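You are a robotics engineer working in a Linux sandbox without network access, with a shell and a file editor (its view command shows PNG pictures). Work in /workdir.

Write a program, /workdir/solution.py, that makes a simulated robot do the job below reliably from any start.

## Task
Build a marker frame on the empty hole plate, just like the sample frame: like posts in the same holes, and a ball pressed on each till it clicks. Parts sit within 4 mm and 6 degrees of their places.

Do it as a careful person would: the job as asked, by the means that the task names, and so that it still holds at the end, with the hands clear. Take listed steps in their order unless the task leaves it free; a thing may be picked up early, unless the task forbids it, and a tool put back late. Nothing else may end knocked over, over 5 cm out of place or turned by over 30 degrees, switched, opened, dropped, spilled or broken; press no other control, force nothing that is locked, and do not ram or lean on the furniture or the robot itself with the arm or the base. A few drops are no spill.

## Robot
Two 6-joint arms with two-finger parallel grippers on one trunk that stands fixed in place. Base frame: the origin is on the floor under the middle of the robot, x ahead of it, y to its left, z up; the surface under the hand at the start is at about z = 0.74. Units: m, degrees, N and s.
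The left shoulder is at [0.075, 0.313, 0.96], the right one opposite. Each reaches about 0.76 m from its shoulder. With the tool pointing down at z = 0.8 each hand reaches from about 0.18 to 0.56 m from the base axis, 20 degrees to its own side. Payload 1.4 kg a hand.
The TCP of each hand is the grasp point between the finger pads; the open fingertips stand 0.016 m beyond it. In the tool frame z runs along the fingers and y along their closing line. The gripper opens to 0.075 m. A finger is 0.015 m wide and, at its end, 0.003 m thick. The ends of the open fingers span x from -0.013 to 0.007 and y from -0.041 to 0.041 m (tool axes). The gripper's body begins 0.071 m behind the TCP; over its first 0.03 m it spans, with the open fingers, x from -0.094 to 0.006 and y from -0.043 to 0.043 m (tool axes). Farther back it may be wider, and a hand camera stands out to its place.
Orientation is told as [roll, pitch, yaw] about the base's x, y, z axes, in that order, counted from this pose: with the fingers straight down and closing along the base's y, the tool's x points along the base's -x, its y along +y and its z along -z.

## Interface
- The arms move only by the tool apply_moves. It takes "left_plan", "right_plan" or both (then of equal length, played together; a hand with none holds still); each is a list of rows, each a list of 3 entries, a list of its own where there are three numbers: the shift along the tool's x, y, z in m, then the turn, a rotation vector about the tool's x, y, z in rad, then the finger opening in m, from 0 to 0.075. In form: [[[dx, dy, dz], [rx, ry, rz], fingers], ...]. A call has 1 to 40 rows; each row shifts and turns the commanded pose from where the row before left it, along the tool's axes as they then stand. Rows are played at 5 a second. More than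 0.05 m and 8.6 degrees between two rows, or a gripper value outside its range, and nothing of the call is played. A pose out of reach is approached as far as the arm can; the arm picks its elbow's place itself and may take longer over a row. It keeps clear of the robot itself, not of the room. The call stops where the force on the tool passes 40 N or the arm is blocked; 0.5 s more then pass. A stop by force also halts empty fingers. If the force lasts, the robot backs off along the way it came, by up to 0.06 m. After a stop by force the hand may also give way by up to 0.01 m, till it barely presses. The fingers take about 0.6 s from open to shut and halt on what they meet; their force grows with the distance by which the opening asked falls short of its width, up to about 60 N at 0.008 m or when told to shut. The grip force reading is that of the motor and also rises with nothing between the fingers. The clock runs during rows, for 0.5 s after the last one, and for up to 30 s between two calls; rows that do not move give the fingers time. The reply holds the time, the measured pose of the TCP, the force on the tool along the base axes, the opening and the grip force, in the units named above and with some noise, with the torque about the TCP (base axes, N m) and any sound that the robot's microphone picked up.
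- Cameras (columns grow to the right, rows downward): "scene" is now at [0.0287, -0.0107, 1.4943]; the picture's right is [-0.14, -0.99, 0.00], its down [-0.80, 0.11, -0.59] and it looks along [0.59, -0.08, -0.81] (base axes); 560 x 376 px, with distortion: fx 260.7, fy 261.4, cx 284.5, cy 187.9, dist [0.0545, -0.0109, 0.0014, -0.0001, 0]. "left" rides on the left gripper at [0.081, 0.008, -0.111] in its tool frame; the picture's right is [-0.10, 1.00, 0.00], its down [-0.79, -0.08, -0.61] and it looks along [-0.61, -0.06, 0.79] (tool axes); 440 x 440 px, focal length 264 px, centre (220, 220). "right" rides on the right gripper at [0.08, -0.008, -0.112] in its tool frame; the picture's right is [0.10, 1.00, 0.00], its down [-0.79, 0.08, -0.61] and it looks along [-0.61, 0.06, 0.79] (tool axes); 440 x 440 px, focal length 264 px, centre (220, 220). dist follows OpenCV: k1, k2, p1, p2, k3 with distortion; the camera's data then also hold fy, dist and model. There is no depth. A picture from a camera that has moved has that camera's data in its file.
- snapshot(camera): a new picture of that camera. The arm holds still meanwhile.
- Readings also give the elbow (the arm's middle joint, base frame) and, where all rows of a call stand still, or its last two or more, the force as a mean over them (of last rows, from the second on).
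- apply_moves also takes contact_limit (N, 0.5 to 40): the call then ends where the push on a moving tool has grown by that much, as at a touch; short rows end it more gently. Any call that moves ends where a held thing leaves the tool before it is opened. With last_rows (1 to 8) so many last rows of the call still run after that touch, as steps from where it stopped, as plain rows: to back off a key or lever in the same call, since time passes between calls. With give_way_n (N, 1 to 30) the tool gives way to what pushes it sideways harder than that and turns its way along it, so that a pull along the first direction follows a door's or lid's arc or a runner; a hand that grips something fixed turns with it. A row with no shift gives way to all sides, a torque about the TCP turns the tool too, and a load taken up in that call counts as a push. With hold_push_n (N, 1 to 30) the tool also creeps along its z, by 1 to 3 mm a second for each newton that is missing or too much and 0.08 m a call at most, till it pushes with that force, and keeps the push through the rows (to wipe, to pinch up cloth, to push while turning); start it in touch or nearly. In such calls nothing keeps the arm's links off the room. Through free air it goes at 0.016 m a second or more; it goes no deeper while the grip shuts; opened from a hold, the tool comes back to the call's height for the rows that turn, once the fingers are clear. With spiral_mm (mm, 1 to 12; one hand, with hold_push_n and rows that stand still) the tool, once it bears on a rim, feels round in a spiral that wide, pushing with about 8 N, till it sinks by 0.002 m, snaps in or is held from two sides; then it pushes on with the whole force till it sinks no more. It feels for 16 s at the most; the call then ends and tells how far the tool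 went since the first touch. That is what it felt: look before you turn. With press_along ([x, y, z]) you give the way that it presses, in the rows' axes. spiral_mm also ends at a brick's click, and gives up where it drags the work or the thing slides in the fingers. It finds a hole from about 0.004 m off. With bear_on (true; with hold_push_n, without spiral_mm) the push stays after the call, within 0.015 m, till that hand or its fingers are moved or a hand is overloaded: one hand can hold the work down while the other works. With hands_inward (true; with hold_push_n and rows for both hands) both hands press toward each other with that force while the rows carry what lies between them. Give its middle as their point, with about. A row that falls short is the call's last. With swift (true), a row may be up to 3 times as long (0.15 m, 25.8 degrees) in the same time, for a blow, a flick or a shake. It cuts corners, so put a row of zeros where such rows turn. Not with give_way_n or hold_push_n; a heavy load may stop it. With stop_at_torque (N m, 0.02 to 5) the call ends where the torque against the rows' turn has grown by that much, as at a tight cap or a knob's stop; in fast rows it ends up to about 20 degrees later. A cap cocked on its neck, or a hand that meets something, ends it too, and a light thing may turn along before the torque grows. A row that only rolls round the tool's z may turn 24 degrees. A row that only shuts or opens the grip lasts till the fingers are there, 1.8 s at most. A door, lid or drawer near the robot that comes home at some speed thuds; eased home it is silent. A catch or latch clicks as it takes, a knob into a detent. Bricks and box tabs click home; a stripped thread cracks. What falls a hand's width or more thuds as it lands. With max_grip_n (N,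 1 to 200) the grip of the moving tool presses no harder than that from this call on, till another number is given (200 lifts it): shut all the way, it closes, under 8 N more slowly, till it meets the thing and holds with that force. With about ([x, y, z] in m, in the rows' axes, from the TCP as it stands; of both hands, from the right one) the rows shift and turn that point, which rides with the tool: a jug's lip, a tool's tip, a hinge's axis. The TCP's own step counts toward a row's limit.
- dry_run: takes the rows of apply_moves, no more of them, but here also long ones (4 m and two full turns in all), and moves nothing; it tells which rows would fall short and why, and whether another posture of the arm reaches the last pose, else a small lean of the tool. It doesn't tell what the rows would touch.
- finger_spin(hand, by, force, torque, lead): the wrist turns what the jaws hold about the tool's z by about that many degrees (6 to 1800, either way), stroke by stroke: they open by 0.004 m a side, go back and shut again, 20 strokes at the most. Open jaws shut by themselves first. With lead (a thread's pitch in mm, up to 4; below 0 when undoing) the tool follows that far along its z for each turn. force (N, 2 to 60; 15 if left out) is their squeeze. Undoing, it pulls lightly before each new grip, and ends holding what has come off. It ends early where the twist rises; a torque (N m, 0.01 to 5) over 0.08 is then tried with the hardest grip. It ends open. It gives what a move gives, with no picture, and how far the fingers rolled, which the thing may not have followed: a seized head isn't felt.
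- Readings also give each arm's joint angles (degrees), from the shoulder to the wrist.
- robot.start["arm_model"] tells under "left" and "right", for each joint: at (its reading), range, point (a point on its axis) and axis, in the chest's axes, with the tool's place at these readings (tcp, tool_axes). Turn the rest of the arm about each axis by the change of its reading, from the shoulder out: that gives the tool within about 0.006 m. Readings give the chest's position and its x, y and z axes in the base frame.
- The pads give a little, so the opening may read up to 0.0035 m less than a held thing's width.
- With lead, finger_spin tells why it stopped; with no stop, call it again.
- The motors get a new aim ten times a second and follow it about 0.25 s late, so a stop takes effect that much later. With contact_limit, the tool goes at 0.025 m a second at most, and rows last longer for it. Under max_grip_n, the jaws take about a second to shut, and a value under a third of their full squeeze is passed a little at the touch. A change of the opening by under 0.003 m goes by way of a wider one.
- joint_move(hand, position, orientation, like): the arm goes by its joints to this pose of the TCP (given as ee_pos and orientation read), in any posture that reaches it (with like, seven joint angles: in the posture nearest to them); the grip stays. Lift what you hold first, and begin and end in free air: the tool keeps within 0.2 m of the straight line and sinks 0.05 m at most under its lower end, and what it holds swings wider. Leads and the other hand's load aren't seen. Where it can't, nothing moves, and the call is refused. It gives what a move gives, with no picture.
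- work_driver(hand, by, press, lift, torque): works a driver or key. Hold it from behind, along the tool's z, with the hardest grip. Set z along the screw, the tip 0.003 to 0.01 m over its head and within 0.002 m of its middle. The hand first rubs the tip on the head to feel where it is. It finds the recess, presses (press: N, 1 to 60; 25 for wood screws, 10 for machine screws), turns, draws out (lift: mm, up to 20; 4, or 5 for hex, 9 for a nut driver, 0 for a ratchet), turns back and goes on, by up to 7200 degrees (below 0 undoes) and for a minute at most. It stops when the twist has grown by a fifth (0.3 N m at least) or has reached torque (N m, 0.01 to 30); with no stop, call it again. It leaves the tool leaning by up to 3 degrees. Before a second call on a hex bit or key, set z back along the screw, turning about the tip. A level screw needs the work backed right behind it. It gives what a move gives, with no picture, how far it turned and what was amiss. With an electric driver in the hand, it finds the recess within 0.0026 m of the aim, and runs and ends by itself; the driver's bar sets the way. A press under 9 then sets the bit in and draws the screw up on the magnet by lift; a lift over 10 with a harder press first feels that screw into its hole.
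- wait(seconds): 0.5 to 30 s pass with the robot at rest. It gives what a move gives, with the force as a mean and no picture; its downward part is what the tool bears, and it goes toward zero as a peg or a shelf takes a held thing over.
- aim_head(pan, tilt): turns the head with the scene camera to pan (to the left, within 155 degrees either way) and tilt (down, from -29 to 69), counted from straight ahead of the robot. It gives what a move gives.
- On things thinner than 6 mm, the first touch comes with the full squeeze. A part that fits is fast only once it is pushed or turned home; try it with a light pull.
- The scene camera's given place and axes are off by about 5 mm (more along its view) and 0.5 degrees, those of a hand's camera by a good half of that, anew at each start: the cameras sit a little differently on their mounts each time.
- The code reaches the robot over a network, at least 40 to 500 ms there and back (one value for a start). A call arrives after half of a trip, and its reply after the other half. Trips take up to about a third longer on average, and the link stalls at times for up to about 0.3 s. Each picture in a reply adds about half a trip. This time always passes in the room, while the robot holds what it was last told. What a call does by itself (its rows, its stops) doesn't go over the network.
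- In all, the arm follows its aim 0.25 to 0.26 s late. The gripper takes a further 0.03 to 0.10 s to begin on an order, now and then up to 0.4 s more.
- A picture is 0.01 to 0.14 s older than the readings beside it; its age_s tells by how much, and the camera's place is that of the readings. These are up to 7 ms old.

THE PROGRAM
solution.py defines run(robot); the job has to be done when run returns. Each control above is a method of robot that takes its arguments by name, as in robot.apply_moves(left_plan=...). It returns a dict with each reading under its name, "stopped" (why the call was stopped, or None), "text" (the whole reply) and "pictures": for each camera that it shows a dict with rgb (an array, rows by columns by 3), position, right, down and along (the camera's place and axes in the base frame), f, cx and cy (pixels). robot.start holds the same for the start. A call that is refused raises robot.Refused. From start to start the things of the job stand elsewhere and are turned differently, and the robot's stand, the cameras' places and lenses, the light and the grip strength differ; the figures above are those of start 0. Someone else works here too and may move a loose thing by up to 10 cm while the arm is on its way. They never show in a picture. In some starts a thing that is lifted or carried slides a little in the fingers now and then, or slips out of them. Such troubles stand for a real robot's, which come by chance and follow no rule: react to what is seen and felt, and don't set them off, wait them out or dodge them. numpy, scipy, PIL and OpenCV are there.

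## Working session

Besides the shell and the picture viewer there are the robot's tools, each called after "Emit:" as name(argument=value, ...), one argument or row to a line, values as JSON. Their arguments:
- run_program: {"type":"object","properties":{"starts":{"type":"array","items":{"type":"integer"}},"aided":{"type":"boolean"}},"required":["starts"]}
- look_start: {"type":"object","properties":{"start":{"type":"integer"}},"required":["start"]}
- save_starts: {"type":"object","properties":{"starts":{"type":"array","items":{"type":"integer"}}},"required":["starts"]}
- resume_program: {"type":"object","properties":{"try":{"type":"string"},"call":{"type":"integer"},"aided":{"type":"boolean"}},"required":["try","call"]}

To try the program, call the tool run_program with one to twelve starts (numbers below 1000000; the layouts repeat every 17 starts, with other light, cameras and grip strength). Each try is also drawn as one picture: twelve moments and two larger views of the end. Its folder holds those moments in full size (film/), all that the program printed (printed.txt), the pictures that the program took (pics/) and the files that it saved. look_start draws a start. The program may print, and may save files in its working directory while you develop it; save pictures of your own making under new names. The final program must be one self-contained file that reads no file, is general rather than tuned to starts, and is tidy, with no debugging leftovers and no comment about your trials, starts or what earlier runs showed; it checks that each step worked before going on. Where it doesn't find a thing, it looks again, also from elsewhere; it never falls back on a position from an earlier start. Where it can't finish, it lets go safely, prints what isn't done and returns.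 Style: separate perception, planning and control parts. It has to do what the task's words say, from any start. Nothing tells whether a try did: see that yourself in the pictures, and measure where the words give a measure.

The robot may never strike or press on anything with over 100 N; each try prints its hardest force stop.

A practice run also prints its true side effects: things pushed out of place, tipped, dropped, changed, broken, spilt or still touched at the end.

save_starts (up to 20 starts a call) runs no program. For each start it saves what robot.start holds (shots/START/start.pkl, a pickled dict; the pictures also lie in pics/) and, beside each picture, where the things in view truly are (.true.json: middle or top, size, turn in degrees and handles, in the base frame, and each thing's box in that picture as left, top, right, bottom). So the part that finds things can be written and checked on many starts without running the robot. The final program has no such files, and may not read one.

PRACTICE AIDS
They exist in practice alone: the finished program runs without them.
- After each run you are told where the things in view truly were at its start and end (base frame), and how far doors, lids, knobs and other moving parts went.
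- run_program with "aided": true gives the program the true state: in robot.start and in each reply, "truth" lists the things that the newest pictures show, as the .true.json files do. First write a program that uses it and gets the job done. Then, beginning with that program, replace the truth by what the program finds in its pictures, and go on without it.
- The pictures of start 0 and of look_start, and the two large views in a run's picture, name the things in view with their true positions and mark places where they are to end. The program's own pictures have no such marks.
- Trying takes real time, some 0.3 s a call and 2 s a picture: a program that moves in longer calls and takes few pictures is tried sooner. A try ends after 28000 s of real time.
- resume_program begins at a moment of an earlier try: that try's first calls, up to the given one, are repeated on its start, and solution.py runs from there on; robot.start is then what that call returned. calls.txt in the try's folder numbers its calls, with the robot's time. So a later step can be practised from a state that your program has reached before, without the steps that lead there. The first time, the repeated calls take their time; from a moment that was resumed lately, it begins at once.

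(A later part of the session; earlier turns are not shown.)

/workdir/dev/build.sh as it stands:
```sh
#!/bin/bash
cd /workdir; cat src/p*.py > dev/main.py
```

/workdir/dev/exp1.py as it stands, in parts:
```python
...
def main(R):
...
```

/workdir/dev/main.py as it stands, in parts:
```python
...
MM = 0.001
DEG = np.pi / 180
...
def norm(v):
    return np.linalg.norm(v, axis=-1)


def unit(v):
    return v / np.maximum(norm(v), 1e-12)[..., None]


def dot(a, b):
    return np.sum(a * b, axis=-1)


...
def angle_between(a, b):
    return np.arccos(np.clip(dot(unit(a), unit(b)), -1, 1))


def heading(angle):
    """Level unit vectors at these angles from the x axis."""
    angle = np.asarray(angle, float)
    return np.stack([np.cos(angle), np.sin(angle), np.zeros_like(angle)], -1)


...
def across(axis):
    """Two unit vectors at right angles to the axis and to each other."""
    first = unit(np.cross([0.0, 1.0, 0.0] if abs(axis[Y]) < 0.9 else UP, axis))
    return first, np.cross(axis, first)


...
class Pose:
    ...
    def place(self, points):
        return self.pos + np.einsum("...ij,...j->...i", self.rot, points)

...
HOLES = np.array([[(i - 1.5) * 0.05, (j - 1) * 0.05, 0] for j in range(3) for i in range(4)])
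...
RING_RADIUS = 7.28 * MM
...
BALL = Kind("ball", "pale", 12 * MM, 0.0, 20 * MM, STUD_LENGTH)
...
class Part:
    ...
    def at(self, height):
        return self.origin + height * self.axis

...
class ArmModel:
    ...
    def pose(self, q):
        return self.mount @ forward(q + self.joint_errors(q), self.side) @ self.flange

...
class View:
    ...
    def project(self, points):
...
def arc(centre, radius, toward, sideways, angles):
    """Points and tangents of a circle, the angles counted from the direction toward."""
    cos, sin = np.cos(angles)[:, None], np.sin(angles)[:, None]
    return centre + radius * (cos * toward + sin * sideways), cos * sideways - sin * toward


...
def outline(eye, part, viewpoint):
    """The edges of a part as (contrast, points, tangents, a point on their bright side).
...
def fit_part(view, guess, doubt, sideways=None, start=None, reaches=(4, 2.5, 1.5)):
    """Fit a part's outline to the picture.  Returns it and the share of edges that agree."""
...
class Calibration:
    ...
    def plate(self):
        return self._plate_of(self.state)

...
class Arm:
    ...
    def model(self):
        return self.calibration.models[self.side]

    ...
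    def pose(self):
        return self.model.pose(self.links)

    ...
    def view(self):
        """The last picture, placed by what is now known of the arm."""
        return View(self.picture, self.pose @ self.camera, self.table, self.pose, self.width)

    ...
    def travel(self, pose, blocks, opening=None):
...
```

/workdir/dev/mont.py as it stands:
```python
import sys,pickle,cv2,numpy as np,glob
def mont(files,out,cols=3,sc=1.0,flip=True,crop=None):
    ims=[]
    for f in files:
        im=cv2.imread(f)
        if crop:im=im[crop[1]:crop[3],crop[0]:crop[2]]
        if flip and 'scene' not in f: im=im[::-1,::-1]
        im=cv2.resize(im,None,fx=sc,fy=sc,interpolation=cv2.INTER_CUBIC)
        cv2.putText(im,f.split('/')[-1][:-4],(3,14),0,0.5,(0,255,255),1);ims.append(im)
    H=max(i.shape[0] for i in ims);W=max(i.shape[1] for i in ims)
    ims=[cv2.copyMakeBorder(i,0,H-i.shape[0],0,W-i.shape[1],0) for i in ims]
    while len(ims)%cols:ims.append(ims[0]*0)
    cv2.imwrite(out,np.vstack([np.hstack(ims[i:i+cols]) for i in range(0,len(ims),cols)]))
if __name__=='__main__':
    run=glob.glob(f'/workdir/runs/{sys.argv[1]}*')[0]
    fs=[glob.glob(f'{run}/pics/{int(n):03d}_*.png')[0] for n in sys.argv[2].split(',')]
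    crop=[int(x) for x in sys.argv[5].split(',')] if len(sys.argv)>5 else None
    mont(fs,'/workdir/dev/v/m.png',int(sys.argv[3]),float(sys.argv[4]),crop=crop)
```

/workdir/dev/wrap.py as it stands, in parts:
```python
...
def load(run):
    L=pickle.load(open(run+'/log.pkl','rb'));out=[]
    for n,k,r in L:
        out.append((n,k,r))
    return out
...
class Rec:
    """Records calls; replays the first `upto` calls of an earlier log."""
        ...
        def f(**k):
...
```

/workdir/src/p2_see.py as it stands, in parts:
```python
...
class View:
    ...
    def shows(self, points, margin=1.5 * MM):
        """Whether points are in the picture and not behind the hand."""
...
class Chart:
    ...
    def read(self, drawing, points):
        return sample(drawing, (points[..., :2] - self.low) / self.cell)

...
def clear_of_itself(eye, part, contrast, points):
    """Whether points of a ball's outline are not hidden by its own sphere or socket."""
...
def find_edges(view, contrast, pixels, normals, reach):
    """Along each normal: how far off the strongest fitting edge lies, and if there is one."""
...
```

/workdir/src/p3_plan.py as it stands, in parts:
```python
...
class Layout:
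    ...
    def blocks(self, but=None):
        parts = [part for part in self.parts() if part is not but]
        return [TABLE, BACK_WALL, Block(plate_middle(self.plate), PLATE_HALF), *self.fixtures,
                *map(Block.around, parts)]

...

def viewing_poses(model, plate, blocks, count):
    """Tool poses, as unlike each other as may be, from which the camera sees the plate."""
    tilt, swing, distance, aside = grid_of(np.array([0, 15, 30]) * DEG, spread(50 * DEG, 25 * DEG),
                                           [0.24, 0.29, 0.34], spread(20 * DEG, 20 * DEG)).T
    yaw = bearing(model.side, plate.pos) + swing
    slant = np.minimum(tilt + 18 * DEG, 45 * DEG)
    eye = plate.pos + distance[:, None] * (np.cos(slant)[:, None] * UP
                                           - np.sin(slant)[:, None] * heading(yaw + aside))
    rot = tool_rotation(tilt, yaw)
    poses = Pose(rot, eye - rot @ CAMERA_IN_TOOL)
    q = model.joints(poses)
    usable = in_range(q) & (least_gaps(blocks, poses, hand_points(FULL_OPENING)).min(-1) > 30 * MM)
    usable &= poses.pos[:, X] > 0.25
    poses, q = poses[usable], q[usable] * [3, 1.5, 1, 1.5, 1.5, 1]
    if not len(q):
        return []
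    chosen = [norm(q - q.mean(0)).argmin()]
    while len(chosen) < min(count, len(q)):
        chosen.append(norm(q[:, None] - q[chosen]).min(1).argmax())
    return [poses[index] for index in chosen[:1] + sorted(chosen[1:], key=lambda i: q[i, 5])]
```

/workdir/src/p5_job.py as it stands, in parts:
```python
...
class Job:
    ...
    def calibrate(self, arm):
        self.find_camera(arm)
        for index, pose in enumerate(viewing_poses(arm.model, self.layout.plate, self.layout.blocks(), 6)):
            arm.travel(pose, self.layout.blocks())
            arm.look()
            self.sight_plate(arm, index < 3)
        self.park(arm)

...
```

Emit:
run_program(
  starts=[0],
  aided=true,
)

```text
start 0: the program crashed; ended at 59 s after 33 calls; force stops 0; side effects: none; picture: runs/009_start0/film.png
truly, at the start (base frame, m): hole plate middle [0.501, 0.048, 0.75], turned -36.0 degrees; short post middle [0.348, 0.238, 0.765], turned -143.0 degrees; short post middle [0.47, 0.349, 0.765], turned -22.0 degrees; medium post middle [0.473, 0.251, 0.779], turned -87.0 degrees; medium post middle [0.521, 0.295, 0.779], turned -87.0 degrees; long post middle [0.525, 0.211, 0.788], turned -87.0 degrees; long post middle [0.523, 0.253, 0.788], turned -87.0 degrees; marker ball middle [0.408, -0.104, 0.756], turned 20.0 degrees; marker ball middle [0.518, -0.107, 0.756], turned -175.0 degrees; marker ball middle [0.636, -0.2, 0.756], turned 129.0 degrees; marker ball middle [0.409, -0.27, 0.756], turned -151.0 degrees; marker ball middle [0.532, -0.297, 0.756], turned -126.0 degrees; marker ball middle [0.431, -0.174, 0.756], turned -30.0 degrees; post holder middle [0.498, 0.252, 0.75], turned -87.0 degrees; ball holder middle [0.525, -0.19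, 0.748], turned -90.0 degrees
truly, at the end (base frame, m): hole plate middle [0.501, 0.048, 0.75], turned -36.0 degrees; short post middle [0.348, 0.238, 0.765], turned -143.0 degrees; short post middle [0.47, 0.349, 0.765], turned -22.0 degrees; medium post middle [0.473, 0.251, 0.779], turned -87.0 degrees; medium post middle [0.521, 0.295, 0.779], turned -87.0 degrees; long post middle [0.525, 0.211, 0.788], turned -87.0 degrees; long post middle [0.523, 0.253, 0.788], turned -87.0 degrees; marker ball middle [0.408, -0.104, 0.756], turned 20.0 degrees; marker ball middle [0.518, -0.107, 0.756], turned -175.0 degrees; marker ball middle [0.636, -0.2, 0.756], turned 129.0 degrees; marker ball middle [0.409, -0.27, 0.756], turned -151.0 degrees; marker ball middle [0.532, -0.297, 0.756], turned -126.0 degrees; marker ball middle [0.431, -0.174, 0.756], turned -30.0 degrees; ball holder middle [0.525, -0.19, 0.748], turned -90.0 degrees; post holder middle [0.498, 0.252, 0.75], turned -87.0 degrees; sample frame middle [0.783, 0.123, 0.797], turned -74.0 degrees
shift [-7.33  2.02 -0.48]
shift [-7.34  2.02 -0.48]
   plate 12 [-3.68 -4.67  1.86] [-1.72  0.22  0.91]
   plate 12 [1.81 0.46 2.5 ] [-0.07 -0.45  0.04]
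   plate 11 [-1.06 -0.64 -0.08] [-0.12  0.11  0.04]
   plate 11 [-0.59  0.53 -0.23] [-0.1  -0.04  0.09]
   plate 11 [ 0.11  0.99 -0.06] [0.01 0.04 0.07]
   plate 12 [ 0.9  -0.69  1.82] [-0.22 -0.2  -0.03]
shift [ 2.51  0.99 -1.53]
shift [ 2.52  0.99 -1.54]
   plate 12 [ -2.15 -22.3  -10.66] [-2.49  3.78 -2.68]
   plate 12 [ 3.63 -0.13  2.46] [ 0.06 -0.08 -0.09]
   plate 11 [-2.19  1.09 -0.69] [0.18 0.06 0.06]
Traceback (most recent call last):
  File "solution.py", line 5, in run
    try: exp1.main(R)
         ~~~~~~~~~^^^
  File "/workdir/dev/exp1.py", line 69, in main
    job=Job(R);job.prepare();print('slots',[str(s) for s in job.slots],'head shift',job.head_shift*1000)
               ~~~~~~~~~~~^^
  File "/workdir/dev/main.py", line 1615, in prepare
    self.calibrate(arm)
    ~~~~~~~~~~~~~~^^^^^
  File "/workdir/dev/main.py", line 1604, in calibrate
    arm.travel(pose, self.layout.blocks())
    ~~~~~~~~~~^^^^^^^^^^^^^^^^^^^^^^^^^^^^
  File "/workdir/dev/main.py", line 1471, in travel
    raise Setback(f"the {self.name} arm finds no way")
main.Setback: the right arm finds no way
```

```bash
cd /workdir; python3 - <<'E'
s=open('src/p3_plan.py').read()
s=s.replace('''def viewing_poses(model, plate, blocks, count):
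    """Tool poses, as unlike''','''def viewing_postures(model, plate, blocks, count):
    """Joint angles, as unlike''')
s=s.replace('''    poses, q = poses[usable], q[usable] * [3, 1.5, 1, 1.5, 1.5, 1]
    if not len(q):
        return []
    chosen = [norm(q - q.mean(0)).argmin()]
    while len(chosen) < min(count, len(q)):
        chosen.append(norm(q[:, None] - q[chosen]).min(1).argmax())
    return [poses[index] for index in chosen[:1] + sorted(chosen[1:], key=lambda i: q[i, 5])]''','''    q = q[usable]
    if not len(q):
        return q
    traits = q * [3, 1.5, 1, 1.5, 1.5, 1]
    chosen = [norm(traits - traits.mean(0)).argmin()]
    while len(chosen) < min(count, len(q)):
        chosen.append(norm(traits[:, None] - traits[chosen]).min(1).argmax())
    return q[chosen[:1] + sorted(chosen[1:], key=lambda index: q[index, 5])]''')
open('src/p3_plan.py','w').write(s)
s=open('src/p5_job.py').read()
s=s.replace('''for index, pose in enumerate(viewing_poses(arm.model, self.layout.plate, self.layout.blocks(), 6)):
            arm.travel(pose,''','''for index, q in enumerate(viewing_postures(arm.model, self.layout.plate, self.layout.blocks(), 6)):
            arm.travel(arm.model.pose(q),''')
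open('src/p5_job.py','w').write(s)
E
dev/build.sh
```

```text
(no output)
```

Emit:
run_program(
  starts=[0],
  aided=true,
)

```text
start 0: the program crashed; ended at 147 s after 99 calls; force stops 0; side effects: mk ball5 is still touched; picture: runs/010_start0/film.png
truly, at the start (base frame, m): hole plate middle [0.501, 0.048, 0.75], turned -36.0 degrees; short post middle [0.348, 0.238, 0.765], turned -143.0 degrees; short post middle [0.47, 0.349, 0.765], turned -22.0 degrees; medium post middle [0.473, 0.251, 0.779], turned -87.0 degrees; medium post middle [0.521, 0.295, 0.779], turned -87.0 degrees; long post middle [0.525, 0.211, 0.788], turned -87.0 degrees; long post middle [0.523, 0.253, 0.788], turned -87.0 degrees; marker ball middle [0.408, -0.104, 0.756], turned 20.0 degrees; marker ball middle [0.518, -0.107, 0.756], turned -175.0 degrees; marker ball middle [0.636, -0.2, 0.756], turned 129.0 degrees; marker ball middle [0.409, -0.27, 0.756], turned -151.0 degrees; marker ball middle [0.532, -0.297, 0.756], turned -126.0 degrees; marker ball middle [0.431, -0.174, 0.756], turned -30.0 degrees; post holder middle [0.498, 0.252, 0.75], turned -87.0 degrees; ball holder middle [0.525, -0.19, 0.748], turned -90.0 degrees
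truly, at the end (base frame, m): hole plate middle [0.501, 0.048, 0.75], turned -36.0 degrees; short post middle [0.348, 0.238, 0.765], turned -143.0 degrees; short post middle [0.47, 0.349, 0.765], turned -22.0 degrees; medium post middle [0.512, 0.044, 0.767], turned -127.0 degrees; medium post middle [0.521, 0.295, 0.779], turned -87.0 degrees; long post middle [0.525, 0.211, 0.788], turned -87.0 degrees; long post middle [0.523, 0.253, 0.788], turned -87.0 degrees; marker ball middle [0.408, -0.104, 0.756], turned 20.0 degrees; marker ball middle [0.518, -0.107, 0.756], turned -175.0 degrees; marker ball middle [0.636, -0.2, 0.756], turned 129.0 degrees; marker ball middle [0.409, -0.27, 0.756], turned -151.0 degrees; marker ball middle [0.532, -0.297, 0.756], turned -126.0 degrees; marker ball middle [0.431, -0.174, 0.777], turned -30.0 degrees; ball holder middle [0.525, -0.19, 0.748], turned -90.0 degrees; post holder middle [0.498, 0.252, 0.75], turned -87.0 degrees
l [ 436.8 -172.1  760. ] ax [0. 0. 1.] 0.7647058823529411 ball [ 434.2  -171.26  760.23] ax [-0. -0.  1.]
[88] pre t=138.0 F=[0.8 0.  1.6] w=50.0 err [-0.9  -0.79 -0.76] rot [ 0.11  0.3  -0.09] {"right joints allow a turn about the tool's z of": [120.0, -120.0]}
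seen 0.7272727272727273 ball [ 433.9  -170.94  760.5 ] ax [-0. -0.  1.]
[90] at t=139.7 F=[0.6 0.2 1.8] w=50.0 err [-0.35 -0.89  0.01] rot [ 0.14  0.07 -0.05] {"right joints allow a turn about the tool's z of": [120.0, -120.0]}
[91] settled True t=140.8 F=[ 0.2 -0.3 -0.1] w=50.0 err [0.77 0.91 0.2 ] rot [ 0.68 -0.17  0.12] {"right joints allow a turn about the tool's z of": [120.0, -120.0]}
seen 0.7735849056603774 ball [ 436.07 -170.41  759.41] ax [-0.01 -0.    1.  ]
[93] settled True t=142.3 F=[ 0.5  0.4 -0.6] w=50.0 err [-0.12 -0.3   0.38] rot [ 0.38 -0.29 -0.  ] {"right joints allow a turn about the tool's z of": [120.0, -120.0]}
seen 0.7924528301886793 ball [ 436.25 -169.81  759.11] ax [-0.01 -0.    1.  ]
before ball [-1.38  0.78  4.66] ax [-0.35  0.   -0.94]
[95] shut t=143.9 F=[0.2 0.7 0.3] w=22.4 err [-0.3  -0.95  0.47] rot [ 0.23 -0.18 -0.01] {"right joints allow a turn about the tool's z of": [120.0, -120.0]}
held 0.7368421052631579 ball [-1.41  0.01  4.7 ] ax [-0.33 -0.   -0.95]
[97] lift t=145.2 F=[ 0.   0.5 -0.4] w=22.3 err [2.33 0.58 1.47] rot [ 0.03 -0.22 -0.03] {"right joints allow a turn about the tool's z of": [120.0, -120.0]}
[98] lift t=146.6 F=[-0.3  0.2 -2.2] w=22.3 err [-0.5  -0.31 -0.59] rot [-0.06  0.07 -0.03] {"right joints allow a turn about the tool's z of": [120.0, -120.0]}
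held 0.675 ball [-1.22 -0.04  4.57] ax [-0.31 -0.   -0.95]
stance 1000.0 0.0
Traceback (most recent call last):
  File "solution.py", line 5, in run
    try: exp1.main(R)
         ~~~~~~~~~^^^
  File "/workdir/dev/exp1.py", line 79, in main
    press(job,Rr,slot,hover(job,Rr,slot));job.park(Rr)
                      ~~~~~^^^^^^^^^^^^^
  File "/workdir/dev/exp1.py", line 37, in hover
    arm.travel(goal.shifted((k.stroke+20*MM)*UP),job.layout.blocks());state(arm,'over',goal)
    ~~~~~~~~~~^^^^^^^^^^^^^^^^^^^^^^^^^^^^^^^^^^^^^^^^^^^^^^^^^^^^^^^
  File "/workdir/dev/main.py", line 1472, in travel
    raise Setback(f"the {self.name} arm finds no way")
main.Setback: the right arm finds no way
```

```bash
cd /workdir; sed 's/{"[a-z]* joints allow[^}]*}//' runs/010_start0/printed.txt | sed -n 17,90p | cut -c1-260
```

```text
short post [349.22 242.15 755.  ] ax [0. 0. 1.]
short post [472.58 353.43 755.  ] ax [0. 0. 1.]
medium post [525. 300. 760.] ax [0. 0. 1.]
medium post [476.5 255.5 760. ] ax [0. 0. 1.]
long post [529.5 216.  760. ] ax [0. 0. 1.]
long post [532. 260. 760.] ax [0. 0. 1.]
ball [ 410. -102.  760.] ax [0. 0. 1.]
ball [ 411.5 -270.   760. ] ax [0. 0. 1.]
ball [ 534.5 -296.5  760. ] ax [0. 0. 1.]
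ball [ 640. -200.  760.] ax [0. 0. 1.]
ball [ 434.  -173.5  760. ] ax [0. 0. 1.]
ball [ 522.  -104.5  760. ] ax [0. 0. 1.]
[[0.42 1.79 1.37 1.4  1.08 0.75]
 [0.45 1.52 0.93 1.36 0.98 0.83]] [[0.41 1.74 1.16 1.53 1.03 0.88]
 [0.41 1.36 0.84 1.24 1.03 0.83]]
stance 0.006339249990566424 350.0
[42] look t=84.0 F=[-1.6  0.  -0.1] w=39.1 err [ 2.16 -0.16  1.56] rot [-0.09 -0.41 -0.14] 
seen medium post [476.5 255.5 760. ] ax [0. 0. 1.] 0.9889864 medium post [475.8 253.4 760. ] ax [0. 0. 1.] 0.875 medium post [476.03 253.89 759.1 ] ax [-0. -0.  1.]
[44] pre t=85.6 F=[0.1 0.5 1. ] w=39.1 err [-0.88  0.05 -0.9 ] rot [-0.16  0.24 -0.17] 
seen 0.95 medium post [476.35 254.27 757.95] ax [-0.  0.  1.]
[46] at t=87.2 F=[ 0.2 -0.1  1.4] w=39.1 err [-1.19 -0.38  0.89] rot [-0.03  0.23 -0.18] 
[46] settled True t=87.2 F=[ 0.2 -0.1  1.4] w=39.1 err [-1.19 -0.38  0.89] rot [-0.03  0.23 -0.18] 
seen 1.0 medium post [477.73 253.99 757.35] ax [-0. -0.  1.]
[52] settled True t=93.3 F=[-0.4 -0.5  0.8] w=39.1 err [-0.18 -0.05 -0.4 ] rot [-0.16 -0.33 -0.11] 
seen 0.975 medium post [477.9  254.08 757.28] ax [0. 0. 1.]
before medium post [ 7.55  0.36 36.34] ax [-0.27 -0.   -0.96]
[54] shut t=94.4 F=[ 0.5  0.5 -0.4] w=11.6 err [-0.63 -0.14 -0.43] rot [-0.14 -0.53 -0.11] 
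held 0.9545454545454546 medium post [ 6.82 -0.24 37.85] ax [-0.22 -0.   -0.98]
[56] lift t=95.9 F=[-0.4  0.3 -2.7] w=11.6 err [-0.62 -0.17 -1.98] rot [-0.07  0.08 -0.11] 
[57] lift t=97.3 F=[ 0.4  0.8 -1.1] w=11.6 err [-1.88 -0.09 -1.54] rot [-0.05  0.29 -0.1 ] 
held 1.0 medium post [ 6.74 -0.31 38.25] ax [-0.23  0.   -0.97]
stance 0.0033164652907307964 330.0
[59] over t=101.0 F=[ 1.3  0.4 -0.1] w=11.6 err [ 0.07  1.53 33.95] rot [-0.18  0.24  0.19] 
   plate 9 [ 0.82 -1.07  0.55] [-0.11 -0.18 -0.11]
held 0.9545454545454546 medium post [ 6.89 -0.46 38.24] ax [-0.23  0.   -0.97]
[60] seen t=101.0 F=[ 1.3  0.4 -0.1] w=11.6 err [-1.28  2.44 13.41] rot [0.04 0.47 0.24] 
[61] down t=102.6 F=[0.8 0.2 0.3] w=11.6 err [-0.81 -0.21 -0.48] rot [-0.29 -0.17  0.01] 
[62] settled True t=104.0 F=[1.2 0.3 0.2] w=11.6 err [ 0.08  0.34 -0.23] rot [-0.14 -0.35 -0.92] 
   plate 8 [-0.47 -0.31  0.87] [-0.03  0.02 -0.05]
held 0.9545454545454546 medium post [ 6.98 -0.46 38.17] ax [-0.23  0.01 -0.97]
[63] seen t=104.0 F=[1.2 0.3 0.2] w=11.6 err [ 1.31 -0.13  1.3 ] rot [-0.22 -0.52 -0.92] 
[65] settled True t=106.5 F=[ 1.  -0.5  0.6] w=11.6 err [-0.14  0.04  0.26] rot [-0.22 -0.24 -0.36] 
   plate 8 [-0.16 -0.3   0.69] [-0.04  0.03  0.05]
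held 0.9545454545454546 medium post [ 6.96 -0.43 38.13] ax [-0.23  0.   -0.97]
[66] seen t=106.5 F=[ 1.  -0.5  0.6] w=11.6 err [-0.62  0.33 -0.08] rot [-0.18 -0.21 -0.39] 
[67] settled True t=107.9 F=[ 0.7 -0.3 -0.6] w=11.6 err [ 0.14 -0.05 -0.15] rot [-0.25 -0.36 -0.41] 
[68] pulse t=109.2 F=[ 0.9  0.1 -0.1] w=11.6 err [-0.51  0.43 12.05] rot [-0.04  0.01 -0.46] 
[69] pulse t=110.3 F=[0.3 0.3 3.3] w=11.6 err [-0.48  0.38 10.06] rot [-0.01  0.09 -0.4 ] 
[70] pulse t=111.5 F=[ 1.7 -0.4  2.4] w=11.6 err [-0.4   0.33 10.07] rot [-0.01  0.08 -0.4 ] 
[71] pulse t=112.6 F=[ 0.  -0.1  2.7] w=11.6 err [-0.56  0.43  9.3 ] rot [-0.02  0.08 -0.4 ] 
[72] pulse t=113.8 F=[ 0.  -0.6  2.4] w=11.6 err [-0.33  0.26  9.5 ] rot [-0.04  0.04 -0.41] 
[73] pulse t=115.1 F=[ 1.7 -0.7  3.5] w=11.6 err [0.08 0.   9.84] rot [-0.08 -0.02 -0.38] 
[74] pulse t=116.3 F=[-0.4 -0.6  2.4] w=11.6 err [ 0.16 -0.04  9.89] rot [-0.09 -0.04 -0.38] 
   plate 8 [-0.42  0.21 -0.2 ] [ 0.01  0.11 -0.  ]
[76] push 3 t=117.8 F=[ 2.  -1.7  7.2] w=11.6 err [-0.79  0.52  8.74] rot [ 0.01  0.11 -0.42] 
[77] push 8 t=119.1 F=[ 2.7 -2.1 12.6] w=11.6 err [-0.92  0.93  7.67] rot [ 0.15  0.22 -0.4 ] 
[78] push 14 t=120.5 F=[ 1.7 -1.7 17.8] w=11.6 err [-1.8   1.83  6.5 ] rot [ 0.33  0.36 -0.41] 
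[79] push 20 t=121.8 F=[ 0.  -0.5 22.3] w=11.6 err [-3.53  2.85  4.44] rot [ 0.52  0.69 -0.45] 
   plate 8 [-3.49  3.16 -5.64] [ 0.62  0.85 -0.04]
[81] relax t=123.4 F=[-0.5  0.9  2.9] w=11.6 err [-0.1   1.66  9.76] rot [ 0.18 -0.15 -0.49] 
[82] open t=124.4 F=[ 1.7 -0.5 -0.3] w=33.5 err [-0.2   1.38  9.85] rot [ 0.11 -0.13 -0.5 ] 
   plate 9 [ 3.41 -2.77  1.93] [-0.03 -0.1   0.11]
result 0.2 medium post [-23.89  -1.    -2.71] ax [0.04 0.02 1.  ]
[{'name': 'hole plate', 'centre': [0.501, 0.048, 0.75], 'size': [0.204, 0.154, 0.02], 'yaw': -36.0, 'tilt': 0, 'foot_top_z': [0.74, 0.76]}]
stance 0.6441315255654629 20.0
[86] look t=136.4 F=[-0.3 -0.8  1. ] w=50.0 err [-1.58 -1.01 -1.35] rot [ 0.03  0.29 -0.12] 
seen ball [ 434.  -173.5  760. ] ax [0. 0. 1.] 0.9998979 ball [ 436.8 -172.1  760. ] ax [0. 0. 1.] 0.7647058823529411 ball [ 434.2  -171.26  760.23] ax [-0. -0.  1.]
[88] pre t=138.0 F=[0.8 0.  1.6] w=50.0 err [-0.9  -0.79 -0.76] rot [ 0.11  0.3  -0.09] 
seen 0.7272727272727273 ball [ 433.9  -170.94  760.5 ] ax [-0. -0.  1.]
[90] at t=139.7 F=[0.6 0.2 1.8] w=50.0 err [-0.35 -0.89  0.01] rot [ 0.14  0.07 -0.05] 
[91] settled True t=140.8 F=[ 0.2 -0.3 -0.1] w=50.0 err [0.77 0.91 0.2 ] rot [ 0.68 -0.17  0.12] 
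seen 0.7735849056603774 ball [ 436.07 -170.41  759.41] ax [-0.01 -0.    1.  ]
[93] settled True t=142.3 F=[ 0.5  0.4 -0.6] w=50.0 err [-0.12 -0.3   0.38] rot [ 0.38 -0.29 -0.  ] 
seen 0.7924528301886793 ball [ 436.25 -169.81  759.11] ax [-0.01 -0.    1.  ]
```

```bash
cd /workdir; cat > dev/rp.py <<'E'
"""Replay a run offline with current code, collecting views and fits."""
import sys,glob,io,contextlib;sys.path.insert(0,'/workdir/dev')
import main,wrap
from main import *
np.set_printoptions(precision=2,suppress=True,linewidth=200)
def rundir(r): return sorted(glob.glob(f'/workdir/runs/{r}*'))[0]
def draw(view,parts,centre,half=45,sc=4,plate=None,gain=1.0):
    c=view.project(centre).round().astype(int)
    M=np.array([[-sc,0,(half+c[0])*sc],[0,-sc,(half+c[1])*sc]],float)
    if view.tool is None: M=np.array([[sc,0,(half-c[0])*sc],[0,sc,(half-c[1])*sc]],float)
    im=cv2.warpAffine(np.clip(view.rgb[...,::-1]*150*gain,0,255).astype(np.uint8),M,(2*half*sc,)*2,flags=cv2.INTER_CUBIC)
    def pts(P,col):
        for u in view.project(P)@M[:,:2].T+M[:,2]: cv2.circle(im,tuple(int(x) for x in np.clip(u*16,-1e6,1e6)),16,col,-1,cv2.LINE_AA,4)
    for p,col in zip(parts,[(0,255,0),(255,0,255),(255,255,0)]*9):
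        for piece in outline(view.eye,p,dot(view.eye-p.origin,p.axis)): pts(piece[1],col)
        if p.kind is not BALL: pts(arc(p.tip,4*MM,*across(p.axis),np.arange(12)*30*DEG)[0],col)
    if plate is not None: pts(plate.place((HOLES[:,None]+heading(np.arange(12)*30*DEG)*RING_RADIUS).reshape(-1,3)),(0,0,255))
    return im
def sheet(ims,cols,out='/workdir/dev/v/m.png'):
    ims=list(ims)
    while len(ims)%cols:ims.append(ims[0]*0)
    cv2.imwrite(out,np.vstack([np.hstack(ims[i:i+cols]) for i in range(0,len(ims),cols)]))
E
cat > dev/r1.py <<'E'
from rp import *
import exp1,pickle
R=wrap.Rec(None,rundir('010'));F=[]
def fp(view,guess,*a,**k):
    r=main.fit_part(view,guess,*a,**k);F.append((R.n,view,guess,r[0]));return r
exp1.fit_part=fp
try:
    with contextlib.redirect_stdout(io.StringIO()): exp1.main(R)
except (wrap.End,Setback) as e:print(e)
print([f[0] for f in F]);pickle.dump(F,open('/workdir/dev/f010.pkl','wb'))
sheet([draw(v,[p],p.at(p.kind.body/2-0.005),55,4) for n,v,g,p in F if n in(43,53,58,66,94,99)],3)
E
python3 dev/r1.py; ls runs/010_start0/pics | grep png | tr '\n' ' '
```

```text
the right arm finds no way
[43, 45, 47, 53, 55, 58, 60, 63, 66, 84, 87, 89, 92, 94, 96, 99]
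000_left.png 000_right.png 000_scene.png 007_scene.png 010_left.png 012_left.png 015_left.png 017_left.png 020_left.png 022_left.png 025_left.png 027_left.png 031_right.png 033_right.png 036_right.png 038_right.png 041_right.png 043_right.png 046_right.png 048_right.png 051_scene.png 054_left.png 056_left.png 058_left.png 065_left.png 067_left.png 071_left.png 074_left.png 077_left.png 081_left.png 091_left.png 097_left.png 102_left.png 106_right.png 108_right.png 111_right.png 113_right.png 116_right.png 119_right.png 
```

View /workdir/dev/v/m.png

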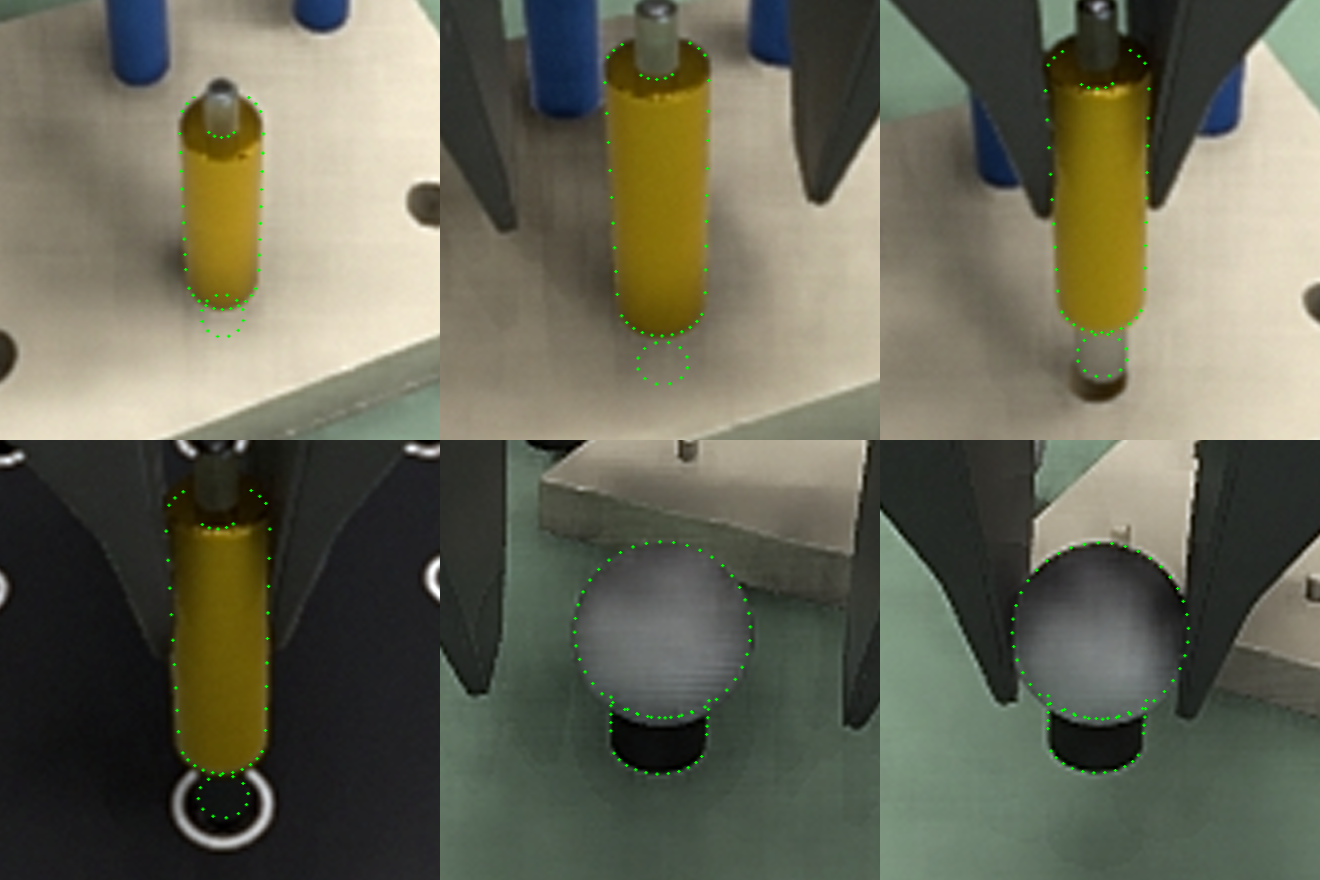

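```bash
cd /workdir; python3 dev/mont.py 010 74,91,97,102 4 2.2 145,85,295,285
```

```text
(no output)
```

View /workdir/dev/v/m.png

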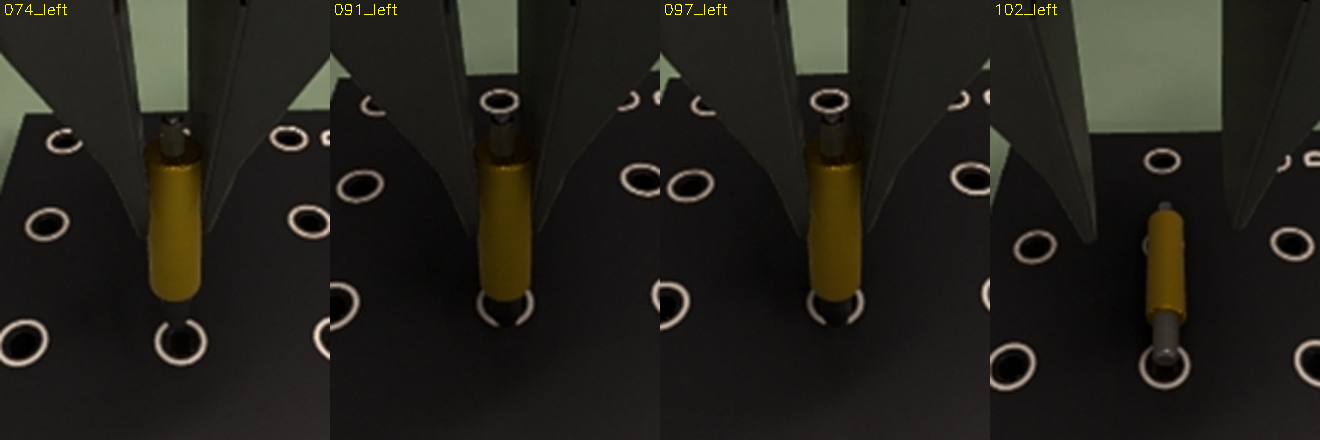

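```bash
cd /workdir; cat > dev/r2.py <<'E'
from rp import *
import pickle
F=pickle.load(open('/workdir/dev/f010.pkl','rb'))
for n,v,g,p in F:
    if n==84: continue
    # put the part back on its known height along the ray
    if n<=55 or 87<=n<=96:
        ray=p.middle-v.eye;p=Part(p.kind,p.origin+ray*(0.76-p.origin[2])/ray[2])
    elif n<=66:
        ray=unit(p.middle-v.eye);p=Part(p.kind,p.origin+ray*0.005/ray[2],p.axis)
    o=[]
    for contrast,points,tangents,inner in outline(v.eye,p,dot(v.eye-p.origin,p.axis)):
        px=v.project(points);nr=unit((v.project(points+1e-4*tangents)-px)[:,::-1]*[1,-1]);nr*=np.sign(dot(nr,px-v.project(inner)))[:,None]
        off,there=find_edges(v,contrast,px,nr,3);ok=there&v.shows(points)&clear_of_itself(v.eye,p,contrast,points)
        mm=off*norm(points-v.eye)/v.focal[0]*1000
        o.append(f'{contrast} {ok.sum()} {np.mean(mm[ok]):.2f}±{np.std(mm[ok]):.2f}' if ok.any() else '-')
    print(n,p.origin*1000,round(angle_between(v.eye-p.middle,p.axis)/DEG),o)
n,v,g,p=F[3]
c=v.project(p.at(p.kind.body));a=draw(v,[],p.at(0.044),22,10,gain=1.5);b=draw(v,[],p.origin,22,10,gain=1.5)
n,v,g,p=F[9];sheet([a,b,draw(v,[],p.origin+[0.012,-0.008,0.005],22,10,gain=2.5)],3)
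E
python3 dev/r2.py
```

```text
43 [475.49 254.05 760.  ] 32 ['yellow 18 -0.52±0.13', 'yellow 11 -0.44±0.12', 'yellow 6 -0.88±0.08', 'yellow 5 -0.36±0.13']
45 [474.76 254.7  760.  ] 39 ['yellow 18 -0.48±0.10', 'yellow 11 -0.49±0.06', 'yellow 6 -0.65±0.67', 'yellow 5 -0.49±0.06']
47 [475.17 254.68 760.  ] 45 ['yellow 18 -0.44±0.12', 'yellow 11 -0.54±0.06', 'yellow 6 -0.69±0.17', 'yellow 5 -0.28±0.06']
53 [475.24 254.81 760.  ] 45 ['yellow 18 -0.34±0.10', 'yellow 11 -0.49±0.03', 'yellow 6 -0.52±0.19', 'yellow 5 -0.10±0.06']
55 [475.04 254.37 760.  ] 45 ['yellow 6 -0.40±0.07', 'yellow 11 -0.67±0.04', '-', 'yellow 1 -1.67±0.00']
58 [473.2  254.67 782.22] 43 ['yellow 6 -0.48±0.06', 'yellow 11 -0.87±0.07', '-', 'yellow 4 -0.73±0.15']
60 [486.29  71.91 798.67] 43 ['yellow 6 -0.27±0.08', 'yellow 11 -0.75±0.10', '-', 'yellow 5 -0.80±0.29']
63 [487.58  69.91 785.03] 43 ['yellow 6 -0.21±0.06', 'yellow 11 -0.74±0.10', '-', 'yellow 5 -0.78±0.29']
66 [486.    70.2  783.58] 43 ['yellow 6 -0.22±0.07', 'yellow 11 -0.69±0.15', '-', 'yellow 5 -0.77±0.27']Traceback (most recent call last):
  File "/workdir/dev/r2.py", line 14, in <module>
    off,there=find_edges(v,contrast,px,nr,3);ok=there&v.shows(points)&clear_of_itself(v.eye,p,contrast,points)
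              ~~~~~~~~~~^^^^^^^^^^^^^^^^^^^^
  File "/workdir/dev/main.py", line 821, in find_edges
    profile = sample(view.contrast[contrast], pixels[:, None] + normals[:, None] * steps[:, None])
                     ~~~~~~~~~~~~~^^^^^^^^^^
KeyError: 'pale'
```

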